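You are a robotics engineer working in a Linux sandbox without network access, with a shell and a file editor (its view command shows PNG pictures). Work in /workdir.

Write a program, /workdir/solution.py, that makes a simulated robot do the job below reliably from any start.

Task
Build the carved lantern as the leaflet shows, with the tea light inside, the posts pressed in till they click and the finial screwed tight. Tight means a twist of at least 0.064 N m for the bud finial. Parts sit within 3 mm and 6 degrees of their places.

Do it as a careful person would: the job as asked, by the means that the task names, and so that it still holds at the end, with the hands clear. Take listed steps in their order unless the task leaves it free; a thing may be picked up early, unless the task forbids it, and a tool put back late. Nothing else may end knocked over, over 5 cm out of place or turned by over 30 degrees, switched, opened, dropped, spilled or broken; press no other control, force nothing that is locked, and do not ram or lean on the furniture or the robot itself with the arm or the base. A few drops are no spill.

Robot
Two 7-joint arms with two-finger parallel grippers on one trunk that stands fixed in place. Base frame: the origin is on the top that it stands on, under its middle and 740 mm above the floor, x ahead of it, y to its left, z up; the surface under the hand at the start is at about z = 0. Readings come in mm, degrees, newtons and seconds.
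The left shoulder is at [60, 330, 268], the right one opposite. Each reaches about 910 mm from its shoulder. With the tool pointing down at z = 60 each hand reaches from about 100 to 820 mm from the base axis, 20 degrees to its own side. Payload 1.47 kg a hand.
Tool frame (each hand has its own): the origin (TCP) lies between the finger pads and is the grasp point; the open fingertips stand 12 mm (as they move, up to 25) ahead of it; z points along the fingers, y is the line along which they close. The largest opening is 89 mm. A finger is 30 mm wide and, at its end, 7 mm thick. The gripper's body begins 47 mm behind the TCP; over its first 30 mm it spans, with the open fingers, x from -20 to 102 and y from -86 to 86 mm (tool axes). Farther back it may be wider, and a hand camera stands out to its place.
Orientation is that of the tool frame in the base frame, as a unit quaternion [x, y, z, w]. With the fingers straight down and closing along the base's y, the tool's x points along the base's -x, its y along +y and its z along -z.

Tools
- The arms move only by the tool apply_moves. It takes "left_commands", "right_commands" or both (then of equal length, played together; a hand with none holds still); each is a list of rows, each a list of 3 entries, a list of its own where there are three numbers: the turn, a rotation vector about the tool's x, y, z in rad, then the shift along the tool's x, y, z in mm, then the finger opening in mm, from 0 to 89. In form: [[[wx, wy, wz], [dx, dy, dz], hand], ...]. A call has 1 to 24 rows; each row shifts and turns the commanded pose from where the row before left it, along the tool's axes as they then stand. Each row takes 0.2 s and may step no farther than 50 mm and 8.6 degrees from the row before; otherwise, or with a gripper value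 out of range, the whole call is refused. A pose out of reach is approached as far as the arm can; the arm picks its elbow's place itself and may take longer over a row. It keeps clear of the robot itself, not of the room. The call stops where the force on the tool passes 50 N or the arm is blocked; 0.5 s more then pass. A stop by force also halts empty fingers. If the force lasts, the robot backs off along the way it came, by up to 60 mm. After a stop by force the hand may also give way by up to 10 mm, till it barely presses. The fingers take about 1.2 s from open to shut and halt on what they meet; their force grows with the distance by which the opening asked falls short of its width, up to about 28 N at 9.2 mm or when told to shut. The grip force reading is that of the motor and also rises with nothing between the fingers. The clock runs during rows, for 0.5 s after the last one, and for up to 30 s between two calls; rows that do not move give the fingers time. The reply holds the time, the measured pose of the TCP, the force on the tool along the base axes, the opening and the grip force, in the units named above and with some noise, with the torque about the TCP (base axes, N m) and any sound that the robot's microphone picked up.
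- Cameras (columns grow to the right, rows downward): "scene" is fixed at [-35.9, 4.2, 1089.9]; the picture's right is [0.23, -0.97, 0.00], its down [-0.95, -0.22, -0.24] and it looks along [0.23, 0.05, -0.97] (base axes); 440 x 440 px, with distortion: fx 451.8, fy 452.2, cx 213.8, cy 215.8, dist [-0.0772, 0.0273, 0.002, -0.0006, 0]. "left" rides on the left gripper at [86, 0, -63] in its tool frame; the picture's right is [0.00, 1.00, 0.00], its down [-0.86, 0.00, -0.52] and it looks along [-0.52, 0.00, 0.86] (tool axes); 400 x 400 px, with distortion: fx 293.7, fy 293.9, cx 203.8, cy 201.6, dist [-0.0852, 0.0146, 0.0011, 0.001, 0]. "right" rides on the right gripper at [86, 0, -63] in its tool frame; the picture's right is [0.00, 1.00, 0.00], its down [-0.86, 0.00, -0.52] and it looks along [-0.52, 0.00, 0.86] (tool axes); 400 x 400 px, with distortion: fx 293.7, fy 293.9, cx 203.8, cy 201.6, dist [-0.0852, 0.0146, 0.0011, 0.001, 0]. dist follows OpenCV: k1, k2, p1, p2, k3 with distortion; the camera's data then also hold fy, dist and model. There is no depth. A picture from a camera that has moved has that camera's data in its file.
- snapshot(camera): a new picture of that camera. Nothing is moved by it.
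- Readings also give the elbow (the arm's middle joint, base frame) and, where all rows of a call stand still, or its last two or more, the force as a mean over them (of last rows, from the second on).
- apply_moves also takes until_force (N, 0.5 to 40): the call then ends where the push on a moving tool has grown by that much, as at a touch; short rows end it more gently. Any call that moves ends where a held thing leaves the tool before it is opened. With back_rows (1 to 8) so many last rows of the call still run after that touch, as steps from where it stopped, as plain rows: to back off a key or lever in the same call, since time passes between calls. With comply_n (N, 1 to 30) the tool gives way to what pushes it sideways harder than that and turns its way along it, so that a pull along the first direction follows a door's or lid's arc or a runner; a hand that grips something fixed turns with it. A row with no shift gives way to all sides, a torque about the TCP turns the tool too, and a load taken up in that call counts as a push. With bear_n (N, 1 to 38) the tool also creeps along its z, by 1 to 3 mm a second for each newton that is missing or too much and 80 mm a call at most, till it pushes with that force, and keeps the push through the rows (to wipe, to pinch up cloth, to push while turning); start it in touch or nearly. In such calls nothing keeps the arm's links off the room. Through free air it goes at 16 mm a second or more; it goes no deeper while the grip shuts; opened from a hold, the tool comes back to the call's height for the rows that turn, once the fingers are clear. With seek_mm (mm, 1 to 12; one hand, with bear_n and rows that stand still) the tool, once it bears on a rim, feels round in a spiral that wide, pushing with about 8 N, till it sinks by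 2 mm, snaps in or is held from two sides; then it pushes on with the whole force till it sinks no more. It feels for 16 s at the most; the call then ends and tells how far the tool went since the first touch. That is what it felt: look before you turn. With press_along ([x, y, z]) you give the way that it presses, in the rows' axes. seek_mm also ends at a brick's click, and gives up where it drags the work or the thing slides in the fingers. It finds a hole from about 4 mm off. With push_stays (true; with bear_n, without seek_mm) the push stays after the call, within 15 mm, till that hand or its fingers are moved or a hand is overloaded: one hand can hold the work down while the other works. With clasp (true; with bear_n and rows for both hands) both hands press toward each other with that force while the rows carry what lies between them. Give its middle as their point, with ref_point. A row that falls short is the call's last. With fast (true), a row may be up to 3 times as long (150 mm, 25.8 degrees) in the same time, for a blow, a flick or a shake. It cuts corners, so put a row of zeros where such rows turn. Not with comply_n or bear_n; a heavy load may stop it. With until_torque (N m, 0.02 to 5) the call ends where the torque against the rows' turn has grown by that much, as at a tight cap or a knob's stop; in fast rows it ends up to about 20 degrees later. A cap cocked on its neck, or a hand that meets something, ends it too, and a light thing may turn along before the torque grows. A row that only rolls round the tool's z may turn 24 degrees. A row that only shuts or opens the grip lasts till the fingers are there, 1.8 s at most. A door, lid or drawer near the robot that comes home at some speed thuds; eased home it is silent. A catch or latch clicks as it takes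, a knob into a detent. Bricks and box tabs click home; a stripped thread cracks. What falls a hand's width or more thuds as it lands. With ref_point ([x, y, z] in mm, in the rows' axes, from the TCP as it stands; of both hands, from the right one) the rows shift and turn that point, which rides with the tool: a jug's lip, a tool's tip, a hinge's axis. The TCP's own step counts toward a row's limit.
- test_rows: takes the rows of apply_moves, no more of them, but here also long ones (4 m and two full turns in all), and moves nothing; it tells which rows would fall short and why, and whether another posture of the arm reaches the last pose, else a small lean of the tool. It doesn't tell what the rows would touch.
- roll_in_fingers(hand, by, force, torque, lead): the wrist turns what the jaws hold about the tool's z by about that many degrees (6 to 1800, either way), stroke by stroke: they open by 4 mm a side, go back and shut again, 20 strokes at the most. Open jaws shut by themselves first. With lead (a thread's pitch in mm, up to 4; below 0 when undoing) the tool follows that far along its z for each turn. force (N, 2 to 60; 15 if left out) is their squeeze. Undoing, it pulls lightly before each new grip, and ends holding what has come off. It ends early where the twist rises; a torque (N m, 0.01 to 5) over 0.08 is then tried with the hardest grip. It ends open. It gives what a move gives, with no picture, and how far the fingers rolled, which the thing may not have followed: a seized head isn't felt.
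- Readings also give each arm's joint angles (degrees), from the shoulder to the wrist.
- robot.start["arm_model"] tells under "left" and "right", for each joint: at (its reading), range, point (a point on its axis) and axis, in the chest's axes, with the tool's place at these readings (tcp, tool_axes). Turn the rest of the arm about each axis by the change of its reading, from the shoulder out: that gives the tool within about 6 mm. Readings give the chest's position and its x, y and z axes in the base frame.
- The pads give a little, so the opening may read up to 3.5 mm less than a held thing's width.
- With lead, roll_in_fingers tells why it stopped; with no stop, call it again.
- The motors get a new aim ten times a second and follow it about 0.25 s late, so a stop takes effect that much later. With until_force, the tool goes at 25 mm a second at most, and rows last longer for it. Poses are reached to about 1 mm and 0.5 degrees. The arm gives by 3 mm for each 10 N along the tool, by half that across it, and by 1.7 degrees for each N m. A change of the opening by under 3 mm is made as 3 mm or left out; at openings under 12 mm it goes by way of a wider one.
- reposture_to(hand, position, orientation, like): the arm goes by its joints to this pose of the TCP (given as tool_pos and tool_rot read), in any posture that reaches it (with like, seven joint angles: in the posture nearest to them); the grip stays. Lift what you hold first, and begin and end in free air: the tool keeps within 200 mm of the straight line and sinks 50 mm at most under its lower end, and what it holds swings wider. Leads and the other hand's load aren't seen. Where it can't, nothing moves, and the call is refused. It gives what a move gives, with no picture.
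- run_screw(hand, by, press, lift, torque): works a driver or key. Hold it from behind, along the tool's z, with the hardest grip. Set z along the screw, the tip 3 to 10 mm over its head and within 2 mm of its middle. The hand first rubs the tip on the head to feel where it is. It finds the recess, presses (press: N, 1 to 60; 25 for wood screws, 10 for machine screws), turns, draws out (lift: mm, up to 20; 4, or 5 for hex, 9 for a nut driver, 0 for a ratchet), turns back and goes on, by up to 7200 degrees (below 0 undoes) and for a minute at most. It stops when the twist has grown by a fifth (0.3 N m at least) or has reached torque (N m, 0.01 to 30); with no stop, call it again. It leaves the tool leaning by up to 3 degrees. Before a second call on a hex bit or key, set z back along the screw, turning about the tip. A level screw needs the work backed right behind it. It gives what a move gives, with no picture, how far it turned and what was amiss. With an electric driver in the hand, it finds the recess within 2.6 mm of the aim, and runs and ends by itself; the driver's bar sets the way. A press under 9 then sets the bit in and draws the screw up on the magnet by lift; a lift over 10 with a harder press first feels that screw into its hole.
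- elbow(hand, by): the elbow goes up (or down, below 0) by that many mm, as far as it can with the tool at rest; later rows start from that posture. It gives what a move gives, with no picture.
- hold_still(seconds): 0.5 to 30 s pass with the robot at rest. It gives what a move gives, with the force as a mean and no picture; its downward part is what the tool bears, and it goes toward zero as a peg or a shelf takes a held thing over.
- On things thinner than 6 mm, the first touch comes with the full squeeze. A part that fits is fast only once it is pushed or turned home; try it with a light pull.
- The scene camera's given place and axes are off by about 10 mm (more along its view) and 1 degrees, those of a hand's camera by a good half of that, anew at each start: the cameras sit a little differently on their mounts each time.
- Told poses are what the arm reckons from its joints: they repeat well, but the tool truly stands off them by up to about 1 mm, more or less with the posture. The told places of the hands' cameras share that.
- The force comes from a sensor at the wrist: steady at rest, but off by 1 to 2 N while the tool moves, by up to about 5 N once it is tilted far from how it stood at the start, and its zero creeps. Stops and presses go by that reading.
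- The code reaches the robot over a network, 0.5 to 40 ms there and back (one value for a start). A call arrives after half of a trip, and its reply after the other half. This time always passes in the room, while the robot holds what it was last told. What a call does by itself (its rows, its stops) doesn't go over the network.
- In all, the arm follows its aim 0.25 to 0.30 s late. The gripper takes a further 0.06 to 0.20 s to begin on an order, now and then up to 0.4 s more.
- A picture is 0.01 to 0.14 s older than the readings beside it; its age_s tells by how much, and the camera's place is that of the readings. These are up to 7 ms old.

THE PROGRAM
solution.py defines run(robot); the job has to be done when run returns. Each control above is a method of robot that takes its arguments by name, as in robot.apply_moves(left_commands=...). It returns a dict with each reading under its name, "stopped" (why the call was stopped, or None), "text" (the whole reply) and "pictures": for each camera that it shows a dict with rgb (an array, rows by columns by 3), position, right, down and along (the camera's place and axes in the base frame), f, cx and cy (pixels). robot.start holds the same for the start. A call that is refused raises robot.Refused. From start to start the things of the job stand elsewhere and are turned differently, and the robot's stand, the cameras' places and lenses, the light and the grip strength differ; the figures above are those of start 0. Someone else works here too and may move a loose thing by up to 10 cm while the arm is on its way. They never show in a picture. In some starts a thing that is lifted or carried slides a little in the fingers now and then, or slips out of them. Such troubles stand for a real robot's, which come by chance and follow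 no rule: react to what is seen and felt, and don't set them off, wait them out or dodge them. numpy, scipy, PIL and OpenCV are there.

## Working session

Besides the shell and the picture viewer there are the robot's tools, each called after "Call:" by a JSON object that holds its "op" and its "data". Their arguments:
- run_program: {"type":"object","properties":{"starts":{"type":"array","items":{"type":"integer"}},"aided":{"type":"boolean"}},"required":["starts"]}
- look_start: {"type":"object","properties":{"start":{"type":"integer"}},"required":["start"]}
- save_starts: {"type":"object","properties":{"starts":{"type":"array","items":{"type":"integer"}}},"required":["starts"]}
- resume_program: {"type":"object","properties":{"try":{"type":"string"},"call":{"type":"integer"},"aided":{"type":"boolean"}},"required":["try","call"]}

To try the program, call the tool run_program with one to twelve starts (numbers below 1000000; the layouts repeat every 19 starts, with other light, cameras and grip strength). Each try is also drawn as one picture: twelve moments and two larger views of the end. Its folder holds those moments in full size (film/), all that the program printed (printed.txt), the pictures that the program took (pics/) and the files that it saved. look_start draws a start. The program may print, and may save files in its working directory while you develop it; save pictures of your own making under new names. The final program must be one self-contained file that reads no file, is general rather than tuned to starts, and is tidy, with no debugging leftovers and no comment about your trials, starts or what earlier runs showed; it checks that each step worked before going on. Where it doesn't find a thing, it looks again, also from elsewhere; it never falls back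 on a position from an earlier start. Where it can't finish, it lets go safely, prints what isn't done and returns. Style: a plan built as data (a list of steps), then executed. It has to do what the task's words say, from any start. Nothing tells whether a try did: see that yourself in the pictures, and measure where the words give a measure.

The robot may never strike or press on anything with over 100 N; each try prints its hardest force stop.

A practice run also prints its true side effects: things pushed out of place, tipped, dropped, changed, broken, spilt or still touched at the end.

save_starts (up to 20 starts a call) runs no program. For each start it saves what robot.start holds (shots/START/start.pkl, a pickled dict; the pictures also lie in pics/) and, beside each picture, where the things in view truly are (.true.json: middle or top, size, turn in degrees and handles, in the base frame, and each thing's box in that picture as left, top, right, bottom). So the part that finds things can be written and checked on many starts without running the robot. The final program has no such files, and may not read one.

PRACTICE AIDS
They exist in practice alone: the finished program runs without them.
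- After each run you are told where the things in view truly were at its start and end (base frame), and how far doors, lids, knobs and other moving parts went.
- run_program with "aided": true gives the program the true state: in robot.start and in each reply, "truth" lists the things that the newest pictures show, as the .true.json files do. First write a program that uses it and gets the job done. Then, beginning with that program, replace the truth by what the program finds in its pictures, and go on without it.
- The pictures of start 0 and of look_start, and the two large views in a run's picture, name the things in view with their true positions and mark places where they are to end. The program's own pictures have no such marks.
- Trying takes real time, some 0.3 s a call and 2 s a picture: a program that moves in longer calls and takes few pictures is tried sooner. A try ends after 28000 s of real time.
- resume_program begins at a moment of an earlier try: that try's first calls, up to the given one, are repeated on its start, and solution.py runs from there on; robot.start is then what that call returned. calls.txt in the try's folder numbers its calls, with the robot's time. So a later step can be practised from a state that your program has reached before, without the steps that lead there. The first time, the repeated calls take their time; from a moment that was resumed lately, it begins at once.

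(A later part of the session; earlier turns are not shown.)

```bash
cd /workdir; cat src/i_job.py
```

```text
# ---------------------------------------------------------------- the job

STEEP = (-60, -45, -30, 30, 45, 60)


def from_above(point, yaws, opening, width, back, pitches=(0, -15, 15)):
    """Grips of a standing part, with the lowest corner of the fingertips at the point's height."""
    def tool(yaw, pitch):
        aside = 9.0 * (abs(pitch) > 25)
        rise = (15 - aside) * abs(math.sin(math.radians(pitch)))
        return pose(point) @ tool_at((0, 0, rise), yaw, pitch) @ at(math.copysign(aside, pitch), 0, -fingertip(width))

    return [Grip(tool(yaw, pitch), opening, width, back) for yaw in yaws for pitch in pitches]


def from_below(z, opening, width):
    """Grips of an upturned part, with the fingertips at z along its axis."""
    grips = from_above((0, 0, -z), [0], opening, width, 55, (0, -20, 20, -45, 45))
    return [grip._replace(pose=DOWN @ grip.pose) for grip in grips]


def deepest(radius, width, slant, aside):
    """A slanting tool's place against a point at the height radius, with the fingertips as low as the table allows."""
    sine, cosine = math.sin(math.radians(slant)), math.cos(math.radians(slant))
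    depth = (radius - 1.5 - 15 * abs(sine) + aside * sine) / cosine
    return at(-aside, 0, np.clip(depth, 3.0, 12.5) - fingertip(width))


def from_side(z, radius, width, pitches, foot=0.0, lean=0.0):
    """Grips across a part that lies with its axis at the height radius. It is stood up leaning on its foot's rim."""
    def tool(pitch, slant):
        aside = math.copysign(5.0, slant) * (abs(slant) > 15)
        return tool_at((0, 0, z), 0, pitch) @ deepest(radius, width, slant, aside)

    return [Grip(tool(side * pitch, side * (90 - pitch)), width + 16, width, 55,
                 lean=at(-side * foot) @ pitched(-side * lean) @ at(side * foot))
            for side in (1, -1) for pitch in pitches]


def anyhow(z, radius, widths):
    """Rough grips of a lying part. widths: of the part, for each angle by which the hand is turned against it."""
    return [Grip(tool_at((0, 0, z), 0, 90) @ at(yaw=yaw) @ pitched(-slant) @ deepest(radius, width, slant, aside),
                 width + 13, width, 55, 4 + abs(width - widths[0]))
            for turn, width in widths.items() for yaw in {turn, 180 - turn, 180 + turn, -turn % 360}
            for slant in steps(60, 15) for aside in (0, -9, 9)]


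def all_round(seat):
    return [at(yaw=yaw) @ seat for yaw in (0, 90, 180, 270)]


CUP_FITTING = Fitting(from_above((0, 0, 8), [0], 65, 47, 55), [at(z=20)], Entry(6, 2.5, (4, 8), 0),
                      from_above((0, 0, 3), [0], 65, 47, 55, STEEP) + from_side(9, 24, 47, [90]),
                      from_below(11, 65, 47), anyhow(9, 24, {0: 47, 90: 18}))
LIGHT_FITTING = Fitting(from_above((0, 0, 11.6), [0], 55, 38, 60), [at(z=30)], Entry(8, 2.5, (4, 8), 0),
                        from_above((0, 0, 3), [0], 55, 38, 60, STEEP) + from_side(10, 19, 38, (70, 90, 110)),
                        from_below(10.5, 55, 38), anyhow(10, 19, {0: 38, 25: 43, 60: 41, 90: 37}))
FRAME_FITTING = Fitting(from_above((0, 46.25, 2.5), [0, 180], 58, 29.5, 60), [at(z=134)], Entry(11, 4.5, (8, 15), 60),
                        from_above((0, 46.25, 2.5), [0, 180], 50, 29.5, 60, STEEP))
ROOF_FITTING = Fitting(from_above((0, 0, 46.7), [45], 55, 23.5, 60), [at(z=140.5)], Entry(7.5, 2.5, (8, 15), 70),
                       from_above((0, 0, 46.7), [45], 45, 23.5, 60, STEEP), from_below(6.5, 76, 61))
POST_FITTING = Fitting(from_above((0, 0, 81), [0], 42, 22, 65) + from_side(98, 11, 22, (45, 60)),
                       all_round(at(PITCH, PITCH, BASE_TOP - TENON)), Entry(16, 10, (6,), 0),
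                       from_side(70, 11, 22, [90]))
PANEL_FITTING = Fitting(from_above((0, 0, 67), [90], 36, 6, 58), all_round(at(PITCH, 0, BASE_TOP)),
                        Entry(109, 103, (5, 12), 0))
FINIAL_FITTING = Fitting(from_above((0, 0, 3), [0], 55, 29, 60, [0]), [at(z=NECK_TOP)], Entry(12, 8.3, (3,), 0),
                         from_above((0, 0, 3), [0], 45, 29, 60, STEEP)
                         + from_side(22, 14.5, 29, (45, 54, 60, 70, 90, 110, 135), 12, 18) + from_side(22, 7, 29, [90]),
                         rough=anyhow(22, 14.5, {0: 29, 35: 35, 50: 40, 90: 44}))
PRESSABLE = 10.0                # a post or a panel that stands no higher than this above its seat is pushed home
THREAD_PITCH = 1.0
SNUG, TIGHT = 0.07, 0.1         # N m; the second has a margin over the 0.064 N m that count as tight


class Job(Handling):
    """The steps of building the lantern."""

    def bring(self, parts, fitting, support):
        """Take one of the parts and lower it into a free seat. Returns the hand, the seat and the height left."""
        before = support[0].pose
        places = [before @ seat for seat in fitting.seats]
        move = self.fetch([part for part in parts if part.seat is None], fitting,
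                          vacant(places, self.things) or vacant(places, self.lantern))
        seat = inv(before) @ move.goal
        return move.hand, seat, self.offer(move.hand, support, seat, fitting.entry)

    def join(self, part, seat):
        part.seat, part.pose = seat, self.base.pose @ seat
        self.lantern.append(part)

    def fit(self, parts, fitting, allowance=SEATED):
        """Put one of the parts in its place on the lantern, and see that it stands no higher than allowed."""
        hand, seat, left = self.bring(parts, fitting, self.lantern)
        part = hand.load
        if left > SLIDE_ROOM:
            hand.line(hand.lifted(fitting.entry.entry + 10 - left), 8)
            raise Failed(f"the {part.name} jams")
        self.let_go(hand, hand.hold.width + 16)
        part.pose = self.base.pose @ seat
        hand.line(hand.aim @ at(z=-hand.hold.back), 15)
        left = self.rise(hand, part)
        print("RISE", part.name, left)  # dev
        if left == math.inf:
            raise Moved(part)
        if left > allowance:
            part.pose = at(z=left) @ part.pose
            raise Failed(f"the {part.name} is not seated")
        self.join(part, seat)

    def feel(self, part, top):
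        """Touch the top of a fitted part with the shut fingertips. Returns how far it stands above its seat."""
        hand, level = self.busy, part.pose[2, 3] + top + fingertip(0)
        hand.grip(0)
        hand.line(tool_at((*part.pose[:2, 3], level + 16), twist_and_swing(hand.aim)[0]))
        if not hand.lower(22, 3):
            hand.line(hand.lifted(25))
            raise Moved(part)
        print("touch", hand.tool[2, 3] - level)  # dev
        return hand.tool[2, 3] - level

    def click(self):
        """Press the newest post home."""
        hand = self.busy
        for force in (26, 32, 38):
            self.feel(self.lantern[-1], POST_LENGTH)
            hand.lower(16, force, 1.0)
            hand.line(hand.lifted(25), 8)
            if "snap" in hand.heard or "click" in hand.heard:
                return
        raise Failed("the post did not click")

    def press(self):
        """Feel whether the newest panel stands on the base, and push it down if it doesn't."""
        hand = self.busy
        for force in (6, 12, 18, 18):
            left = self.feel(self.lantern[-1], PANEL_HEIGHT)
            if left > SEATED:
                hand.lower(16, force, 1.0)
            hand.line(hand.lifted(25), 8)
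            if left <= SEATED:
                return
        raise Failed("the panel does not go right down")

    def ready_finial(self):
        """Stand the finial up before the growing lantern hems it in, if there is room for that by now."""
        if self.finial.pose is None or lean_of(self.finial.pose) > 45:
            seat = self.base.pose @ ROOF_FITTING.seats[0] @ FINIAL_FITTING.seats[0]
            with contextlib.suppress(NoWay):
                self.fetch([self.finial], FINIAL_FITTING, [seat], ready_only=True)
        if self.busy.load:
            raise Failed("there is no place to set the finial down")

    def straddle(self):
        """Bring the open fingers down round the finial on its stud."""
        hand, spot = self.busy, carry(self.finial.pose, (0, 0, 35))
        goal, hand.opening = tool_at(spot, hand.outward(spot)), 44
        self.travel(hand, at(z=55) @ goal)
        self.sight(hand, hand.look(), [part for part in self.lantern if part is not self.finial], 6)
        self.finial.pose = self.base.pose @ self.finial.seat
        goal = placed(goal, carry(self.finial.pose, (0, 0, 35)))
        if hand.ease(goal, 4):
            hand.line(at(z=55) @ goal)
            raise Moved(self.finial)

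    def screw_on(self):
        """Put the finial on the roof's stud and turn it down until the twist rises."""
        finial = self.finial
        if finial.seat is None:
            hand, seat, left = self.bring([finial], FINIAL_FITTING, [self.roof])
            if left > FINIAL_FITTING.entry.inside:
                raise Failed("the finial is not on the stud")
            seat, self.base.pose = self.roof.seat @ seat, self.roof.pose @ inv(self.roof.seat)
            self.join(finial, seat)
            hand.load = None
        else:
            self.straddle()
            if self.rise(self.busy, finial) == math.inf:
                self.lantern.remove(finial)
                finial.seat = None
                raise Moved(finial)
        hand = self.busy
        for _ in range(4):
            reply = hand.call("roll_in_fingers", hand=hand.side, by=1080, lead=THREAD_PITCH, torque=SNUG)
            hand.aim, hand.opening = hand.tool, 44
            level = max(hand.tool[2, 3], finial.pose[2, 3] + 33)
            hand.line(tool_at((*finial.pose[:2, 3], level), twist_and_swing(hand.aim)[0]))
            if reply["stopped"]:
                break
        hand.line(hand.lifted(55), 15)
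        left = self.feel(finial, FINIAL_LENGTH)
        hand.line(hand.lifted(25), 8)
        if left > SEATED:
            raise Failed("the finial is not screwed down")

    def tighten(self):
        """Twist the finial a degree at a time until the wrist shows that it is tight."""
        hand = self.busy
        self.straddle()
        zero = hand.twist()
        hand.grip(0)
        for _ in range(40):
            hand.play([hand.aim @ at(yaw=1.0)])
            twist = hand.twist() - zero
            if twist >= TIGHT:
                break
        hand.grip(44)
        drift = hand.twist() - zero
        print("twist", twist, drift)  # dev
        hand.line(hand.lifted(55), 15)
        if twist - max(drift, 0) < (TIGHT + SNUG) / 2:
            raise Failed("the finial is not tight")

    # ------------------------------------------------------------ setbacks

    def recover(self, trouble):
        """Find out how things stand after a step has failed."""
        hand, thing = self.busy, self.busy.load
        if isinstance(trouble, (Short, Blocked)):
            self.tried[hand.side] += 8 * self.tried[hand.side][-1:]
        if isinstance(trouble, Slipped):
            hand.load = None
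            hand.look()  # dev
            hand.grip(hand.hold.width + 16)
            hand.line(hand.raised(hand.aim, min(hand.aim[2, 3] + 60, HIGH)))
            self.locate(thing, hand.tool[:2, 3])
        if isinstance(trouble, Moved):
            if trouble.thing.seat is not None:
                self.locate_lantern()
            elif not trouble.thing.racked and trouble.thing not in self.racks:
                self.locate(trouble.thing, trouble.thing.pose[:2, 3])
        if isinstance(trouble, NoWay):
            self.review()
        if hand.load:
            self.use(hand)
        if hand.load and type(trouble) is Failed:
            self.put_away()

    def put_away(self):
        self.set_down(self.busy, self.plan_aside(self.busy.load, []).goal)

    def withdraw(self):
        """Put down what a hand still holds, and take both hands out of the way."""
        hand, thing = self.busy, self.busy.load
        with contextlib.suppress(Failed, hand.robot.Refused):
            if thing and not hand.empty:
                self.put_away()
        with contextlib.suppress(Failed, hand.robot.Refused):
            if hand.load and not hand.empty:
                hand.lower(HIGH, 3, 15)
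                self.let_go(hand, hand.hold.opening)
        hand.load = None
        for hand in sorted(self.hands, key=lambda h: h is not self.busy):
            with contextlib.suppress(Failed, hand.robot.Refused):
                self.park(hand)


# ---------------------------------------------------------------- the plan

Step = namedtuple("Step", "text action arguments")
ATTEMPTS = 8


def make_plan(job):
    ordinals = "first", "second", "third", "fourth"
    plan = [Step("look over the table", job.survey, ()),
            Step("put the cup in the base", job.fit, ([job.cup], CUP_FITTING)),
            Step("put the tea light in the cup", job.fit, ([job.light], LIGHT_FITTING))]
    for nth in ordinals:
        plan += [Step("get the finial ready", job.ready_finial, ()),
                 Step(f"put the {nth} post in the base", job.fit, (job.posts, POST_FITTING, PRESSABLE)),
                 Step(f"press the {nth} post till it clicks", job.click, ())]
    for nth in ordinals:
        plan += [Step(f"slide the {nth} panel into its grooves", job.fit, (job.panels, PANEL_FITTING, PRESSABLE)),
                 Step(f"see that the {nth} panel is right down", job.press, ())]
    return plan + [Step("put the top frame on the posts", job.fit, ([job.frame], FRAME_FITTING)),
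                   Step("put the roof on the frame", job.fit, ([job.roof], ROOF_FITTING)),
                   Step("screw the finial on", job.screw_on, ()),
                   Step("twist the finial tight", job.tighten, ())]


def carry_out(job, step):
    job.tried.clear()
    for attempt in range(1, ATTEMPTS + 1):
        try:
            return step.action(*step.arguments)
        except Failed as trouble:
            if attempt == ATTEMPTS:
                raise
            print(f"Trying again to {step.text}: {trouble}.")
            with contextlib.suppress(Failed):
                job.recover(trouble)


def run(robot):
    job = Job(robot)
    plan = make_plan(job)
    for number, step in enumerate(plan):
        try:
            carry_out(job, step)
        except (Failed, robot.Refused) as trouble:
            print(f"Stopped: {trouble}. Not done: {'; '.join(left.text for left in plan[number:])}.")
            break
    else:
        print("The lantern is built.")
    job.withdraw()
```

```bash
cd /workdir; cat src/c_view.py src/d_hand.py
```

```text
# ---------------------------------------------------------------- pictures and model fitting

# The hand camera's nominal pose in the tool frame.
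MOUNT = placed(pitched(-31.06) @ at(yaw=90), (86, 0, -63))


class View:
    """A picture of a hand camera, with the pose of the tool that it rode on."""

    def __init__(self, picture, hand):
        self.rgb = np.asarray(picture["rgb"], np.float32)
        self.focal = np.array([picture["f"], picture["fy"]])
        self.middle = np.array([picture["cx"], picture["cy"]])
        self.dist = np.asarray(picture["dist"], float)
        told = np.eye(4)
        told[:3, :3] = Rotation.from_matrix(
            np.column_stack([picture["right"], picture["down"], picture["along"]])).as_matrix()
        self.hand = hand
        self.tool = placed(told @ inv(MOUNT), hand.tool[:3, 3])
        self.fingers = moved(finger_shape(hand.width), self.tool).solids
        smooth = cv2.GaussianBlur(self.rgb, (0, 0), 1.0)
        scale = 8 * (cv2.GaussianBlur(self.rgb.mean(axis=2), (0, 0), 2.5) + 25)[..., None]
        gx, gy = cv2.Sobel(smooth, -1, 1, 0) / scale, cv2.Sobel(smooth, -1, 0, 1) / scale
        self.tensor = np.stack([(gx * gx).sum(2), 2 * (gx * gy).sum(2), (gy * gy).sum(2)], axis=-1)

    @property
    def camera(self):
        return self.tool @ self.hand.mount

    @property
    def eye(self):
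        return self.camera[:3, 3]

    def project(self, points):
        local = (points - self.eye) @ self.camera[:3, :3]
        depth = np.maximum(local[..., 2], 1e-3)
        x, y = np.clip(local[..., 0] / depth, -1.5, 1.5), np.clip(local[..., 1] / depth, -1.5, 1.5)
        k1, k2, p1, p2, k3 = self.dist
        r2 = x * x + y * y
        radial = 1 + r2 * (k1 + r2 * (k2 + r2 * k3))
        bent = [x * radial + 2 * p1 * x * y + p2 * (r2 + 2 * x * x),
                y * radial + 2 * p2 * x * y + p1 * (r2 + 2 * y * y)]
        return np.stack(bent, axis=-1) * self.focal + self.middle

    def on_level(self, pixels, z):
        """Where the rays through these pixels meet the level z."""
        matrix = np.array([[self.focal[0], 0, self.middle[0]], [0, self.focal[1], self.middle[1]], [0, 0, 1]])
        flat = cv2.undistortPoints(np.reshape(pixels, (-1, 1, 2)).astype(float), matrix, self.dist)[:, 0]
        rays = np.c_[flat, np.ones(len(flat))] @ self.camera[:3, :3].T
        return self.eye + rays * ((z - self.eye[2]) / rays[:, 2:])

    def inside(self, pixels, margin=4):
        size = np.array(self.rgb.shape[1::-1])
        return ((pixels > margin) & (pixels < size - 1 - margin)).all(axis=-1)

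    def depth(self, points, solids, grow=0.0):
        """The share of each point's way to the eye that lies behind or in the solids, grown by that much."""
        rays = self.eye - points
        out = np.zeros(len(points))
        for planes in solids:
            gap = points @ planes[:, :3].T + planes[:, 3] - grow
            rate = rays @ planes[:, :3].T
            cross = -gap / np.where(np.abs(rate) < 1e-9, 1e-9, rate)
            enter = np.where(rate < 0, cross, 0).max(axis=1).clip(min=0)
            leave = np.where(rate >= 0, cross, 1).min(axis=1).clip(max=1)
            out = np.maximum(out, leave * (enter < leave))
        return out

    def hidden(self, points, solids, grow=0.0):
        return self.depth(points, solids, grow) > 0

    def visible(self, shape, frame, others):
        """The edge samples of the shape that show at that pose."""
        world = moved(shape, frame)
        e = world.edges
        rays = unit(self.eye - e[:, :3])
        first, second = (e[:, 6:9] * rays).sum(1), (e[:, 9:12] * rays).sum(1)
        keep = (first * second < 0) | ((e[:, 12] > 0) & (np.minimum(first, second) > 0.12))
        keep &= self.inside(self.project(e[:, :3])) & (np.abs((e[:, 3:6] * rays).sum(1)) < 0.985)
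        index = np.flatnonzero(keep)
        points = e[index, :3]
        lost = self.hidden(points, world.solids, -0.2) | self.hidden(points, self.fingers)
        lost |= self.hidden(points + 2 * rays[index], others, 0.6)
        return shape.edges[index[~lost]]

    def traces(self, edges, frames):
        """Pixels and picture normals of edge samples, for one pose or a stack of them."""
        turn = np.swapaxes(frames[..., :3, :3], -1, -2)
        points = edges[:, :3] @ turn + frames[..., None, :3, 3]
        pixels = self.project(points)
        tangents = unit(self.project(points + edges[:, 3:6] @ turn) - pixels)
        return pixels, tangents[..., ::-1] * (-1, 1)

    def support(self, edges, frames):
        """How well the picture's edges agree with the samples, summed for each pose."""
        pixels, normals = self.traces(edges, frames)
        cells = np.clip(np.rint(pixels).astype(int), 0, np.array(self.rgb.shape[1::-1]) - 1)
        xx, xy, yy = np.moveaxis(self.tensor[cells[..., 1], cells[..., 0]], -1, 0)
        nx, ny = normals[..., 0], normals[..., 1]
        across = np.maximum(xx * nx * nx + xy * nx * ny + yy * ny * ny, 0)
        strength = np.sqrt(across) - np.sqrt(np.maximum(xx + yy - across, 0))
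        return (np.tanh(strength.clip(min=0) / 0.1) * self.inside(pixels)).sum(axis=-1)

    def nearest_edges(self, pixels, normals, span):
        """Offset along each normal to the picture's edge, and that edge's contrast."""
        offsets = steps(span + 1.5, 0.5)
        tangents = normals[:, ::-1] * (1, -1)
        profile = 0
        for side in (-0.8, 0.0, 0.8):
            spots = (pixels + side * tangents)[:, None] + offsets[:, None] * normals[:, None]
            profile += cv2.remap(self.rgb, spots.astype(np.float32), None, cv2.INTER_CUBIC,
                                 borderMode=cv2.BORDER_REPLICATE) / 3
        slope = norm(profile[:, 3:] - profile[:, :-3], axis=2)
        places = (offsets[3:] + offsets[:-3])[1:-1] / 2
        before, here, after = slope[:, :-2], slope[:, 1:-1], slope[:, 2:]
        peaks = here * (here >= before) * (here > after)
        best = (peaks * np.exp(-0.5 * (places / (0.7 * span)) ** 2)).argmax(axis=1)
        pick = np.arange(len(best)), best
        bend = np.minimum(before[pick] - 2 * here[pick] + after[pick], -1e-6)
        shift = places[best] + 0.5 * np.clip(0.5 * (before[pick] - after[pick]) / bend, -0.5, 0.5)
        return shift, peaks[pick] / (profile.mean(axis=(1, 2)) + 25)


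# score: the share of the visible edge samples that the pictures confirm; count: how many those are.
Fit = namedtuple("Fit", "pose score count information")
INDEPENDENT_SAMPLES = 25        # neighbouring samples err alike, so more than these add nothing


def nudges(grid, pivot):
    """A stack of small motions about the pivot: all combinations of the six coordinates' values."""
    values = np.array(list(itertools.product(*[np.atleast_1d(v) for v in grid])), float)
    return pose(pivot) @ poses_of(values) @ inv(pose(pivot))


def search(views, shape, frame, grid, others=(), pivot=(0, 0, 0)):
    """The pose on a grid round this one at which the shape's edges show best."""
    frames = frame @ nudges(grid, pivot)
    total = np.zeros(len(frames))
    for view in views:
        edges = view.visible(shape, frame, others)
        edges = edges[::1 + len(edges) // 220]
        for start in range(0, len(frames), 1000):
            total[start:start + 1000] += view.support(edges, frames[start:start + 1000])
    return frames[total.argmax()] if total.any() else frame


def refine(views, shape, frame, slack, others=(), pivot=(0, 0, 0)):
    """Fit the shape's edges to the pictures. slack: how far each coordinate of the pose may be off."""
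    slack = np.array(slack, float)
    free = np.flatnonzero(slack)
    centre = pose(pivot)
    start, state = frame @ centre, np.zeros(6)

    def current(values):
        return start @ pose(values[:3], values[3:]) @ inv(centre)

    good, information = np.zeros(0, bool), np.zeros((len(free), len(free)))
    for span in (4.0, 3.0, 2.0, 1.5):
        gaps, slopes, contrasts = [], [], []
        now = current(state)
        probes = [current(state + 0.01 * np.eye(6)[k]) for k in free]
        for view in views:
            edges = view.visible(shape, now, others)
            if len(edges):
                pixels, normals = view.traces(edges, now)
                gap, contrast = view.nearest_edges(pixels, normals, span)
                shifts = [view.project(carry(probe, edges[:, :3])) - pixels for probe in probes]
                slopes.append(np.column_stack([(shift * normals).sum(1) / 0.01 for shift in shifts]))
                gaps.append(gap)
                contrasts.append(contrast)
        if not gaps:
            break
        gap, slope, contrast = np.concatenate(gaps), np.vstack(slopes), np.concatenate(contrasts)
        trust = np.clip((contrast - 0.04) / 0.16, 0, 1)
        trust *= 2 * min(1.0, INDEPENDENT_SAMPLES / max(trust.sum(), 1.0))
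        change = np.zeros(len(free))
        for width in span * np.array([0.8, 0.5, 0.35, 0.25, 0.25]):
            weight = trust / (1 + ((gap - slope @ change) / width) ** 2) ** 2
            information = slope.T @ (slope * weight[:, None])
            change = np.linalg.solve(information + np.diag(slack[free] ** -2.0),
                                     slope.T @ (weight * gap) - state[free] / slack[free] ** 2)
        state[free] += change
        good = (np.abs(gap - slope @ change) < 0.8) & (contrast > 0.08)
    return Fit(current(state), good.mean() if len(good) else 0.0, int(good.sum()), information)


def better(fit, other, margin=0.0):
    """Whether the fit beats the other one clearly enough, considering how far apart they are."""
    return fit.score > other.score + max(margin, min(0.15, 0.03 + 0.03 * norm(coords(inv(other.pose) @ fit.pose))))


def follow(views, shape, frame, slack, grid, others=()):
    """Fit a shape that has most likely stayed where it was, but may have moved as far as the grid reaches."""
    stayed = refine(views, shape, frame, slack, others)
    loose = [limit if np.ndim(values) == 0 else 3.0 for limit, values in zip(slack, grid)]
    shifted = refine(views, shape, search(views, shape, frame, grid, others), loose, others)
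    print("   follow", coords(inv(frame) @ stayed.pose), round(stayed.score, 2), stayed.count, "|", coords(inv(frame) @ shifted.pose), round(shifted.score, 2), shifted.count, "SHIFT" * bool(better(shifted, stayed)))  # dev
    return shifted if better(shifted, stayed) else stayed

# ---------------------------------------------------------------- the hands

def twist_and_swing(tool):
    """A tool's orientation as its yaw and the rotation vector by which it then leans."""
    upright = tool @ DOWN
    _, _, z, w = Rotation.from_matrix(upright[:3, :3]).as_quat()
    yaw = wrap(math.degrees(2 * math.atan2(z, w)))
    return yaw, coords(at(yaw=-yaw) @ upright)[3:]


def tool_at(position, yaw, pitch=0.0, roll=0.0):
    """A tool pointing down; at yaw 0 its camera is on the -x side, and a pitch above 0 lifts the camera."""
    return placed(at(yaw=yaw) @ pose(turn=(roll, pitch, 0)) @ DOWN, position)


SHOULDER_HEIGHT = 268.0
UPPER_ARM, FOREARM = 293 + 52.5j, 342.5 - 77.5j     # length along the link's axis, and offset across it
FOLDED, STRETCH = 148.0, 635.0      # how near to the shoulder and how far from it the wrist's centre may be
HIGH = 330.0                        # a tool at this height passes over everything
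PARKED = 130.0                      # the bearing at which an idle arm is out of the other's way
FRONT = 590.0                       # on its way, the arm stays behind this x unless its goal lies beyond

COLUMN = 100.0                      # a load keeps this far from the axis of either arm's column
SHOULDERS = {"left": np.array([60.0, 330.0]), "right": np.array([60.0, -330.0])}

# span: from the shoulder to the wrist's centre; elbow: its height; wrist, forearm: the poses of those links.
Posture = namedtuple("Posture", "joints span elbow wrist forearm")


def easy(posture):
    """Whether the posture keeps well within the joints' ranges."""
    roll, bend, turn = posture.joints[4:]
    return FOLDED < posture.span < STRETCH and abs(roll) < min(100, 45 + 2 * bend) and bend < 160 and abs(turn) < 152


def off_columns(shape, frame):
    """The shift that takes a thing at this pose clear of the arms' columns."""
    points = carry(frame, shape.edges[:, :3])[:, :2]
    return np.r_[sum(max(COLUMN - norm(points - axis, axis=1).min(), 0) * unit(points.mean(axis=0) - axis)
                     for axis in SHOULDERS.values()), 0]


class Hand:
    """One arm with its gripper and camera."""

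    def __init__(self, robot, readings, side):
        self.robot, self.readings, self.side = robot, readings, side
        self.sign = 1 if side == "left" else -1
        self.shoulder = SHOULDERS[side]
        self.home = at(*self.shoulder, 0, PARKED * self.sign) @ tool_at((540, 0, HIGH), 180)
        self.mount = MOUNT
        self.opening = 89.0
        self.aim = self.tool
        self.heard = ""
        self.load = None                # the thing that it holds
        self.hold = None                # the grip by which it took that thing
        self.held = None                # that thing's pose in the tool frame

    def read(self, name):
        return np.array(self.readings[f"{self.side}_{name}"], float)

    @property
    def tool(self):
        return pose(self.read("tool_pos"), Rotation.from_quat(self.read("tool_rot")).as_rotvec(degrees=True))

    @property
    def width(self):
        return float(self.read("gripper_width"))

    @property
    def empty(self):
        return self.width < 2.5

    @property
    def hang(self):
        """About how far the load hangs below the tool."""
        return 0.0 if self.load is None else norm(self.held[:3, 3])

    def call(self, control, **arguments):
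        reply = getattr(self.robot, control)(**arguments)
        self.readings.update(reply)
        self.heard += " ".join(line for line in reply["text"].splitlines() if line.startswith("heard"))
        return reply

    def look(self):
        return View(self.robot.snapshot(camera=self.side)["pictures"][self.side], self)

    def posture(self, tool):
        """The plain posture that gives the tool this pose: elbow up, and the wrist bent forward.

        The wrist's centre lies on a circle round the tool's axis, where the wrist's hinge is square to the forearm.
        Points of the arm's upright plane are complex numbers: height, and distance outward.
        """
        axis, up = tool[:3, 2], np.array([0.0, 0.0, 1.0])
        aside = circle(1, 0, 120) @ tool[:3, :3].T
        centre = tool[:3, 3] - WRIST_BACK * axis + WRIST_ASIDE * aside
        offset = centre - (*self.shoulder, SHOULDER_HEIGHT)
        outward, line = unit(offset * (1, 1, 0)), offset[:, 2] + 1j * norm(offset[:, :2], axis=1)
        upper, lower, span = abs(UPPER_ARM), abs(FOREARM), abs(line)
        cosine = np.clip((upper ** 2 + span ** 2 - lower ** 2) / (2 * upper * span), -1, 1)
        elbow = upper * line / span * np.exp(-1j * np.arccos(cosine))
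        lean, slope = np.angle(elbow / UPPER_ARM), np.angle((line - elbow) / FOREARM)
        forearm = outward * np.sin(slope)[:, None] + up * np.cos(slope)[:, None]
        level, hinge = np.cross(up, outward), np.cross(axis, aside)
        roll = np.arctan2((np.cross(level, hinge) * forearm).sum(1), (level * hinge).sum(1))
        skew = (forearm * hinge).sum(1)
        bend = np.arctan2((np.cross(forearm, axis) * hinge).sum(1), forearm @ axis)
        joints = np.degrees([np.arctan2(outward[:, 1], outward[:, 0]), lean, 0 * lean, (slope - lean) % math.tau,
                             roll, bend, np.linspace(math.pi, -math.pi, len(aside), endpoint=False)]).T
        joints[:, ::2] *= -self.sign
        k = np.argmin(np.abs(roll) + 10 * (bend < -0.4) + 100 * (skew * np.roll(skew, 1) > 0))
        return Posture(joints[k], span[k], SHOULDER_HEIGHT + elbow[k].real,
                       along(centre[k], hinge[k], axis), along(centre[k], level[k], forearm[k]))

    def bent(self, tool):
        """How far the wrist's joints are from their middles at this pose, in degrees; far more if it isn't easy."""
        posture = self.posture(tool)
        return abs(posture.joints[4]) + abs(posture.joints[6]) + 500 * (not easy(posture))

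    def can_hold(self, goal):
        """Whether the arm comes down easily to this pose of the tool."""
        return self.elbow_room(goal) > 0 and easy(self.posture(goal)) and all(
            easy(self.posture(self.raised(goal, height))) for height in (goal[2, 3] + 70, HIGH))

    def elbow_room(self, tool):
        """How far the hand and the wrist stay from the other arm's shoulder while that arm is parked."""
        other = at(*self.shoulder * (1, -1), 0, -PARKED * self.sign)
        points = carry(inv(other), np.vstack([carry(tool, hand_points(50)), self.arm(tool)]))[:, :2]
        return norm((np.abs(points) - (60, 122)).clip(min=0), axis=1).min()

    def poised(self, exactly=False):
        """Whether the arm stands in about its plain posture."""
        plain = self.posture(self.aim)
        off = np.abs(self.read("joint angles") - plain.joints)
        limits = (12, 25, 45, 45) if exactly else (180, 75, 45, 45)
        return (off[::2] < limits).all() and self.read("elbow")[2] > plain.elbow - 60

    def feasible(self, tool):
        """The pose, shifted as far as is needed to reach it and to keep the load off the columns."""
        if self.load:
            tool = pose(off_columns(self.load.shape, tool @ self.held)) @ tool
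        for _ in range(20):
            excess = self.posture(tool).span - STRETCH
            if excess < 0:
                break
            tool = pose((*((excess + 1) * unit(self.shoulder - tool[:2, 3])), 0)) @ tool
        return tool

    def raised(self, tool, height):
        return self.feasible(placed(tool, (*tool[:2, 3], max(height, tool[2, 3]))))

    def arm(self, tool):
        """Points on the wrist and the forearm."""
        posture = self.posture(tool)
        return np.vstack([carry(posture.wrist, WRIST), carry(posture.forearm, SLEEVE)])

    def outline(self, tool):
        """Points on the hand and its load."""
        if self.load is None:
            return carry(tool, hand_points(round(self.opening)))
        load = carry(self.held, self.load.shape.edges[::3, :3])
        return carry(tool, np.vstack([hand_points(round(self.width)), load]))

    def front(self, tool):
        """How far ahead of the robot the hand and the wrist reach."""
        return max(self.outline(tool)[:, 0].max(), self.arm(tool)[:, 0].max())

    def polar(self, tool):
        """Distance and bearing from the shoulder, and the wrist's turn from 'camera outward'."""
        offset = tool[:2, 3] - self.shoulder
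        bearing = math.degrees(math.atan2(offset[1], offset[0]))
        return norm(offset), bearing, wrap(twist_and_swing(tool)[0] - bearing + 180)

    def rows(self, poses):
        moves = [coords(inv(a) @ b) for a, b in zip([self.aim] + poses, poses)]
        return [[np.radians(m[3:]).tolist(), m[:3].tolist(), float(self.opening)] for m in moves]

    def play(self, poses, **options):
        """Run through the poses. Returns why the arm stopped, or None."""
        for first in range(0, len(poses), 24):
            part, start = poses[first:first + 24], self.aim
            stopped = self.call("apply_moves", **{self.side + "_commands": self.rows(part)}, **options)["stopped"]
            self.aim = part[-1]
            if stopped:
                way = unit(self.aim[:3, 3] - start[:3, 3])
                halt = placed(self.aim, start[:3, 3] + way * (way @ (self.tool[:3, 3] - start[:3, 3])))
                off = coords(inv(halt) @ self.tool)
                self.aim = halt if norm(off[:3]) < 3 and norm(off[3:]) < 2 else self.tool
            if self.load and (self.empty or "left the tool" in (stopped or "")):
                raise Slipped(self.load)
            if stopped:
                return stopped
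        return None

    def arrive(self, stopped):
        """Check that the tool got to where it was sent, giving it a moment more if it lags."""
        for last in (False, True):
            off = coords(inv(self.aim) @ self.tool)
            if not stopped and norm(off[:3]) < 4 and norm(off[3:]) < 3:
                self.aim = self.aim @ pose(0.35 * off[:3], 0.35 * off[3:])
                return
            if not (stopped or last):
                self.call("hold_still", seconds=0.5)
        self.aim = self.tool
        if stopped:
            raise Blocked(f"the {self.side} arm has met something")
        raise Short(f"the {self.side} hand does not get to where it is needed")

    def move(self, poses):
        """Run through the poses in free air. Where that fails, back off along them."""
        way = [self.aim] + poses
        try:
            self.arrive(self.play(poses))
        except (Short, Blocked):
            nearest = np.argmin([norm(coords(inv(tool) @ self.aim) * (1, 1, 1, 5, 5, 5)) for tool in way])
            self.play(self.straight(way[max(nearest - 2, 0)]))
            raise

    def straight(self, goal, step=40.0, start=None):
        start = self.aim if start is None else start
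        turn = coords(inv(start) @ goal)[3:]
        shift = goal[:3, 3] - start[:3, 3]
        count = max(1, math.ceil(norm(shift) / step), math.ceil(norm(turn) / 8))
        return [placed(start @ pose(turn=turn * k / count), start[:3, 3] + shift * k / count)
                for k in range(1, count + 1)]

    def arc(self, goal, start=None):
        """Poses on a way round the shoulder that keeps the wrist off the ends of its range."""
        start = self.aim if start is None else start
        ends = np.array([np.r_[self.polar(t), t[2, 3], twist_and_swing(t)[1]] for t in (start, goal)])
        wrist = self.sign * self.read("joint angles")[6]
        limit = max(FRONT, self.front(start), self.front(goal))
        if abs(ends[0, 2]) > 140 and abs(wrist) > 100:
            ends[0, 2] = wrist + wrap(ends[0, 2] - wrist)
        for count in itertools.count(1):
            poses = []
            for radius, bearing, twist, z, *swing in np.linspace(*ends, count + 1):
                spot = at(*self.shoulder, z, bearing) @ at(radius)
                tool = self.feasible(spot @ at(yaw=twist - 180) @ pose(turn=swing) @ DOWN)
                poses.append(at(min(limit - self.front(tool), 0)) @ tool)
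            moves = np.array([coords(inv(a) @ b) for a, b in zip(poses, poses[1:])])
            if norm(moves[:, :3], axis=1).max() < 42 and norm(moves[:, 3:], axis=1).max() < 8.3:
                return poses[1:]

    def across(self, goal, height):
        """Poses that go up to the height, and across to the place over the goal."""
        up = self.raised(self.aim, height)
        return self.straight(up) + self.arc(self.raised(goal, height), up)

    def sweep(self, goal, height):
        """Go up to the height and over the goal, keeping the elbow up. Returns whether it got there."""
        poses = self.across(goal, height)
        with contextlib.suppress(Short):
            for first in range(0, len(poses), 8):
                self.move(poses[first:first + 8])
                for _ in range(3):
                    if self.read("elbow")[2] < self.posture(self.aim).elbow - 25:
                        self.call("elbow", hand=self.side, by=300)
            return True
        return False

    def unwind(self, goal):
        """Go by the joints, high above the table, to the plain posture over the goal. Returns whether it got there."""
        height = HIGH + self.hang
        over = self.raised(goal, height)
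        with contextlib.suppress(Short, self.robot.Refused):
            self.line(self.raised(self.aim, height))
            reply = self.call("reposture_to", hand=self.side, position=over[:3, 3].tolist(),
                              orientation=Rotation.from_matrix(over[:3, :3]).as_quat().tolist(),
                              like=self.posture(over).joints.tolist())
            self.aim = over
            self.arrive(reply["stopped"])
            return True
        print("unwind refused")  # dev
        return False

    def go(self, goal, height, exactly=False):
        """Go up to the height, across and down to the goal, unwinding the arm on the way if it needs that."""
        if not (self.sweep(goal, height) and self.poised(exactly) or self.unwind(goal)):
            aside = at(*self.shoulder, 0, 60 * self.sign) @ tool_at((450, 0, HIGH), 180)
            self.sweep(aside, max(height, HIGH + self.hang))
            self.unwind(aside)
            self.sweep(goal, max(height, HIGH + self.hang))
        over = self.raised(goal, height)
        self.move(self.straight(over) + self.straight(goal, start=over))

    def visit(self, goal, height):
        """Go to the goal if the arm can. Returns whether it is there."""
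        with contextlib.suppress(Short):
            if self.can_hold(goal):
                far = norm(goal[:3, 3] - self.aim[:3, 3]) > 280
                self.go(goal, max(height, HIGH * far) + self.hang)
                return True
        return False

    def line(self, goal, step=40.0):
        self.move(self.straight(goal, step))

    def lifted(self, by):
        return at(z=by) @ self.aim

    def grip(self, width):
        self.opening = width
        self.play([self.aim])

    def ease(self, goal, force, step=5.0):
        """Go slowly to the goal, or until the push has grown by the force. Returns whether it touched."""
        return self.play(self.straight(goal, step), until_force=force) is not None

    def lower(self, by, force, step=2.0):
        return self.ease(self.lifted(-by), force, step)

    def bear(self, force, **options):
        """Creep downward until the tool pushes with that force."""
        self.play([self.aim] * 4, bear_n=force, press_along=(-self.aim[2, :3]).tolist(), **options)
        self.aim = self.tool if options else self.lifted(self.tool[2, 3] - self.aim[2, 3])

    def twist(self):
        """The torque on the resting tool about the vertical."""
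        self.call("hold_still", seconds=1.0)
        return self.read("ft_torque")[2]

    def facing(self, target, yaw, pitch, distance, aside=(0.0, 0.0)):
        """The tool's pose from which the camera sees the target at that distance."""
        tool = tool_at((0, 0, 0), yaw, pitch)
        return placed(tool, np.asarray(target, float) - carry(tool @ self.mount, (*aside, distance)))

    def outward(self, position):
        """The yaw at which the camera is on the side away from the shoulder."""
        return self.polar(pose(position))[1] + 180
```

```bash
cd /workdir/dev; ls; cat full.py; cat build.py; cat sim.py | head -80; cat g2.py fin.py
```

```text
a1.py
a2.py
a3.py
a4.py
a5.py
a6.py
a7.py
ba0.py
build.py
c1.py
chk.py
corr0.npy
cov.py
cov2.py
dv.py
e1.py
e2.py
ed.py
ends.py
f1.py
f2.py
fin.py
full.py
g1.py
g2.py
ik.py
inside.py
j1.py
k1.py
k10.py
k2.py
k3.py
k4.py
k5.py
k6.py
k7.py
k8.py
k9.py
lay.py
lg.sh
lib0.py
lib1.py
ls.py
lv.py
m1.py
m2.py
m3.py
mk.py
mont.py
overview.py
pn.py
pn2.py
rec.py
shapefit.py
sim.py
sim.sh
st.py
t1.py
t2.py
t3.py
t4.py
t5.py
t6.py
t7.py
v0.py
x1.py
x10.py
x11.py
x2.py
x3.py
x4.py
x5.py
x6.py
x7.py
x8.py
x9.py
import sys as _sys, time as _time, traceback as _tb
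RESUME=None; DROPS=None; SEED=0; TOPPLE=False
#RESUME
def rev_over(self, thing, fitting):
    """Take an upturned thing by its underside, and pass it to the other hand."""
    if not self.busy.load:
        solids = self.solids(thing)
        options = [(*self.approach(hand, thing, thing.pose, grip.pose, grip.opening, solids), hand, grip)
                   for hand in self.hands for grip in fitting.under]
        cost, start, hand, grip = min(options, key=lambda option: option[0])
        if cost == math.inf:
            raise NoWay(f"there is no way to take the {thing.name}")
        self.use(hand)
        thing.pose = start
        self.take(hand, thing, grip)
    giver, taker, grip = self.busy, self.other(self.busy), fitting.grips[0]
    goals = [frame @ inv(giver.held) for frame in thing.alike(pose(PASSING, (-90 * giver.sign, 0, 0)))]
    giver.go(min(goals, key=giver.bent), HIGH + giver.hang)
    self.sight_load(giver, giver.look())
    fingers = moved(finger_shape(giver.width), giver.tool).solids
    goals = [frame @ grip.pose for frame in thing.alike(giver.tool @ giver.held)]
    goal = min(goals, key=lambda goal: taker.bent(goal) - 30 * clearance(carry(goal, hand_points(grip.opening)), fingers, 8.0))
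    taker.opening = grip.opening
    taker.go(goal @ at(z=-110), HIGH)
    taker.line(goal @ at(z=-35))
    taker.ease(goal, 4)
    taker.grip(0)
    if abs(taker.width - grip.width) > grip.leeway:
        taker.grip(grip.opening)
        taker.line(goal @ at(z=-110))
        raise Blocked(f"the {taker.side} hand did not get hold of the {thing.name}")
    taker.load, taker.hold, taker.held = thing, grip, inv(taker.tool) @ goal @ inv(grip.pose)
    giver.load, self.busy = None, taker
    giver.grip(giver.hold.opening)
    giver.line(giver.aim @ at(z=-80))
    self.park(giver)
    taker.go(tool_at(PASSING, taker.outward(PASSING)), HIGH + taker.hang)

def run(robot):
    robot=Recorder(robot); job=Job(robot); L,R=job.hands; robot.hands={'left':L,'right':R}
    plan=make_plan(job); first=0; out=_sys.stdout; _sys.stdout=robot._log; t0=_time.time()
    def say(*a): print(*a,file=out); print(*a)
    if RESUME: load_state(robot,job,*RESUME[:2]); first=RESUME[2]
    rec=job.recover
    def recover(trouble):
        say(f'! c{robot._n} {robot.tag}: {trouble}'); rec(trouble)
    job.recover=recover
    if DROPS:
        rng=np.random.default_rng(int(abs(robot.start['left_tool_pos'][0]*10)+abs(robot.start['right_tool_pos'][1]*10))+SEED)
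        budget=dict(DROPS); trav=job.travel; play=Hand.play; count={}
        def travel(hand,goal):
            t=hand.load
            if t and budget.get(t.name,0)>0:
                n=len(hand.across(goal,goal[2,3] if goal[2,3]>200 else 230))+(goal[2,3]<160)*3; count[hand]=int(n*rng.uniform(0.35,1.0))
            try: trav(hand,goal)
            finally: count.pop(hand,None)
        def dropping(hand,poses,**o):
            if hand in count:
                k=count[hand]; count[hand]-=len(poses)
                if k<len(poses):
                    count.pop(hand); budget[hand.load.name]-=1; k=max(k-1,0); poses=poses[:k+3]; rows=hand.rows(poses)[:24]
                    for r in rows[k:]: r[2]=min(89.0,hand.width+10)
                    hand.call('apply_moves',**{hand.side+'_commands':rows}); hand.aim=hand.tool
                    say(f'  drop {hand.load.name} at',poses[min(k+1,len(poses)-1)][:3,3].round()); hand.call('hold_still',seconds=1.0)
                    return play(hand,[hand.aim]*6)
            return play(hand,poses,**o)
        job.travel=travel; Hand.play=dropping
    loc=job.locate
    def locate(t,spot=None):
        k0=robot._k; _pickle.dump((job.things.index(t),spot,k0),open(f'loc_{robot._n}.pk','wb')); save_state(robot,job,'locate')
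        try: loc(t,spot)
        finally:
            tr=[(q['centre'],q['tilt']) for q in robot.truth or [] if t.name.split()[-1] in q['name'] and 'leaflet' not in q['name']]
            say('  loc',t.name,'None' if t.pose is None else (carry(t.pose,(0,0,t.shape.edges[:,2].max()/2)).round().tolist(),round(lean_of(t.pose))),'true',tr[-1:] if not t.rack else '',robot._k-k0,'pics')
    job.locate=locate
    def topple(t,F,lean):
        for k in range(3):
            try:
                if lean>100: rev_over(job,t,Fitting([F.under[0]],[],None,under=F.grips))
                else:
                    m=job.plan_aside(t,F.grips); job.use(m.hand); t.pose=m.start; job.take(m.hand,t,m.grip)
                break
            except Failed as e: job.recover(e)
        h=job.busy; so=job.solids(t); opts=[]
        for p in job.stops(t,t.rests[:1])[::1 if not t.symmetry else 3]:
            for yaw in range(0,360,45):
                for up in (8,30,55):
                    f=at(*p[:2,3],0,yaw)@pitched(lean); f=at(z=up-carry(f,t.shape.edges[:,:3])[:,2].min())@f
                    T=f@h.hold.pose; c=h.bent(T)/50+up/10 if h.can_hold(T) and min(h.outline(T)[:,2].min(),h.arm(T)[:,2].min())>6 else 1e9
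                    if c<1e8: opts.append((c+job.squeeze(h,T,h.hold.opening,so)+job.crowding(t,f),T))
        c,T=min([o for o in opts if o[0]<1e8],key=lambda o:o[0]); job.travel(h,T); h.load=None; h.grip(h.hold.opening+10); h.call('hold_still',seconds=1.0); h.line(h.raised(h.aim,h.aim[2,3]+60))
        say(f'  toppled {t.name} {lean} c{robot._n}',T[:3,3].round()); job.locate(t,T[:2,3])
    mode=int(abs(robot.start['left_tool_pos'][0]*10)+abs(robot.start['right_tool_pos'][1]*10))%4
    try:
        for n,step in list(enumerate(plan))[first:]:
            robot.tag=f's{n} '+step.text[:22]; print('=====',n,step.text)
            if TOPPLE:
                try:
                    if 'roof' in step.text and mode in (0,1,2): topple(job.roof,ROOF_FITTING,170)
                    if 'tea light' in step.text and mode in (1,3): topple(job.light,LIGHT_FITTING,170 if mode==1 else 75)
                except (Failed,ValueError) as e: say('TOPPLE FAILED',robot._n,e)
            try: carry_out(job,step)
            except Failed as e:
                if not ((DROPS or TOPPLE) and ('tea light' in step.text or 'ready' in step.text)): raise
                say('SKIPPED',step.text,e); job.withdraw()
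            job.busy.play([job.busy.aim]); save_state(robot,job,f'next {n+1}')
        say('BUILT',robot._n,'calls',round(_time.time()-t0),'s')
    except (Failed,robot.Refused) as e: say(f'STOPPED c{robot._n} {robot.tag}: {e}')
    except Exception: say(_tb.format_exc()[-900:])
    try: job.withdraw()
    finally: _sys.stdout=out; robot._log.flush()
import sys, glob, re
src=''.join(open(f).read() for f in sorted(glob.glob('/workdir/src/*.py')))
if sys.argv[1]=='final':
    src=''.join(l for l in src.splitlines(True) if not l.rstrip().endswith('# dev')).rstrip()+'\n'
    src=re.sub(r'\n{4,}','\n\n\n',src)
else:
    src+=open('/workdir/dev/rec.py').read()+open(sys.argv[1]).read().replace('#RESUME',sys.argv[2] if sys.argv[2:] else '')
open('/workdir/solution.py','w').write(src); compile(src,'s','exec'); print(len(src.splitlines()),'lines')
import os; os.environ['OPENBLAS_NUM_THREADS']='1'
from dv import *
from lay import layout
import pickle
class Fake:
    Refused=Exception
    def __init__(s,st): s.start=pickle.load(open(f'/workdir/shots/{st}/start.pkl','rb'))
    def test_rows(s,**k): return {'text':''}
class Sim(Job):
    def park(s,h): h.aim=h.home
    def note(s,h,T,op,what,but):
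        so=s.solids(but); s.log.append(f"{what}{h.side[0].upper()}{s.room(carry(T,hand_points(round(op))),so,99):.0f}"+(f'({h.posture(T).span:.0f})' if not 170<h.posture(T).span<560 else '')+('*' if lean_of(T@DOWN)>5 else ''))
    def take(s,h,t,g):
        h.aim=t.pose@g.pose; s.note(h,h.aim,g.opening,t.name.split()[-1][:3],t)
        if not t.racked: s.spots.append(t.pose[:2,3])
        h.load,h.hold,h.held=t,g,inv(g.pose); t.pose=None; t.racked=False
    def set_down(s,h,goal): h.aim=goal@leaning(goal,h.hold)@h.hold.pose; s.log.append(f"[{goal[0,3]:.0f},{goal[1,3]:.0f} t{lean_of(h.aim@DOWN):.0f} arm{s.room(h.arm(h.aim),s.solids(),99):.0f}]"); s.note(h,h.aim,h.hold.opening,'>',h.load); h.load.pose=goal; h.load.racked=bool(h.load.rack) and lean_of(goal)<45; h.load=None
    def offer(s,h,sup,seat,f): h.aim=sup[0].pose@seat@h.hold.pose; s.note(h,h.aim,h.hold.width+16,'>',h.load); return 0
    def fit(s,t,f,a=0):
        h,seat,_=s.bring(t,f,s.lantern); s.join(h.load,seat); h.load=None
    def click(s): pass
    def press(s): pass
    def locate(s,*a): pass
    def tighten(s): pass
    def screw_on(s): s.bring([s.finial],FINIAL_FITTING,[s.roof])
    def survey(s): pass
def make(st):
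    j=Sim(Fake(st)); j.log=[]; o=layout(st); P=lambda t,z=0,d=0: at(*t['centre'][:2],z,t['yaw']+d)
    j.base.pose=P(o['base'][0]); j.cup.pose=P(o['cup'][0]); j.light.pose=P(o['light'][0]) if 'light' in o else at(88,31)
    j.frame.pose=P(o['frame'][0]); j.roof.pose=P(o['roof'][0]); j.finial.pose=P(o['finial'][0])@j.finial.rests[0]
    for r,sh,ps,z,n in ((j.post_rack,POST_RACK,j.posts,6,'post'),(j.panel_rack,PANEL_RACK,j.panels,4,'panel')):
        r.pose=at(*np.mean([t['centre'][:2] for t in o[n]],0)); r.shape=sh
        for p,sl in zip(ps,RACK_SLOTS): p.pose,p.racked=r.pose@at(sl,0,z),True
        j.slots[r]=[at(sl,0,z) for sl in RACK_SLOTS]
    c=o['leaflet'][0]['centre'] if 'leaflet' in o else (633,-230)
    j.scenery=solid([(c[0]-98+x,c[1]+y,z) for x,z in LEAFLET_SECTION for y in (-212,212)]).solids+block((170,450),(j.post_rack.pose[1,3]+310,900),(0,28)).solids
    x0,y0=j.post_rack.pose[:2,3]; j.scenery+=block((min(717,x0+391),2000),(-2000,2000),(0,2000)).solids+solid([(x0+52+x,y0-1020+y,z) for x,z in LEAFLET_SECTION for y in (-212,212)]).solids+block((50,x0),(y0-1200,y0-810),(0,28)).solids
    ymat=j.post_rack.pose[1,3]+270
    for q in CELLS[::10,::10].reshape(-1,2):
        if abs(q[0]-340)<190 and abs(q[1])<520 and q[1]<ymat-50 and j.room(np.array([[*q,3.]]),j.solids(),99)>55: j.spots.append(q)
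    return j
if __name__=='__main__':
    import io,contextlib
    for st in map(int,sys.argv[1:]) if sys.argv[1:] else range(19):
        j=make(st); t0=time.time(); bad=[]
        with contextlib.redirect_stdout(io.StringIO()):
            for step in make_plan(j):
                if os.environ.get('LATE') and 'ready' in step.text: continue
                try: step.action(*step.arguments)
                except Failed as e: j.log.append('FAIL:'+str(e)[-8:])
        print(st,f'{time.time()-t0:.0f}s',' '.join(j.log).replace(' >','>'),flush=True)
from fin import *
def state(st):
    V,H=pics(36,st)
    for s,m in pickle.load(open(f'/tmp/m{st}.pk','rb')).items(): H[s].mount=m
    j=make(st%19); j.cup.pose=j.base.pose@at(z=20); j.light.pose=j.base.pose@at(z=30)
    for p,s in zip(j.posts,POST_FITTING.seats): p.pose=j.base.pose@s; p.racked=False
    if st==5001:
        j.finial.pose=at(419,240)
        for p,s in zip(j.panels,PANEL_FITTING.seats): p.pose=j.base.pose@s; p.racked=False
        t=min(j.panels,key=lambda p:-p.pose[0,3]); ns=[(488,494,499),(502,507,510,521,525,528,532)]
    else:
        j.finial.pose=at(300,-511); t=min(j.posts,key=lambda p:p.pose[0,3]); ns=[(380,383,387),(391,394,398,401,413,418,421,425)]
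    t.pose=None
    return j,t,V,ns
if __name__=='__main__':
  for st in (5001,5007):
    j,t,V,ns=state(st)
    for n in ns:
        t0=time.time(); f=j.spot_in([V[k] for k in n],t); print('=>',f and (coords(f.pose),f.score,f.count),time.time()-t0)
import os; os.environ['OPENBLAS_NUM_THREADS']='1'
from dv import *
from sim import make
def pics(run,st):
    out={}; hands={s:types.SimpleNamespace(mount=MOUNT,width=0,tool=None) for s in ('left','right')}
    for p in sorted(glob.glob(ROOT+f'runs/{run:03d}_start{st}/pics/*.png')):
        n,c=os.path.basename(p)[:-4].split('_')
        if c=='scene' or int(n)==0: continue
        j=json.load(open(p[:-3]+'json')); j['rgb']=cv2.imread(p)[:,:,::-1]
        told=np.eye(4); told[:3,:3]=np.column_stack([j['right'],j['down'],j['along']]); told[:3,3]=j['position']
        h=hands[c]; h.tool=told@inv(MOUNT); h.width=89 if int(n)<160 else 0; v=View(j,h); v.name=n+c[0]; v.side=c; out[int(n)]=v
    return dict(sorted(out.items())),hands
def calib(V,hands,base):
    import io,contextlib
    for s,h in hands.items():
        S=[]; b=base
        for n,v in V.items():
            if n<160 and v.side==s and 200<norm(v.eye-base[:3,3])<370:
                g=sight_base(v,b,[],8 if len(S)>2 else 20)
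                if g: S.append(g); h.mount,b,w=solve_mount(S,b)
        print(s,len(S),coords(inv(MOUNT)@h.mount),coords(b),w)
```

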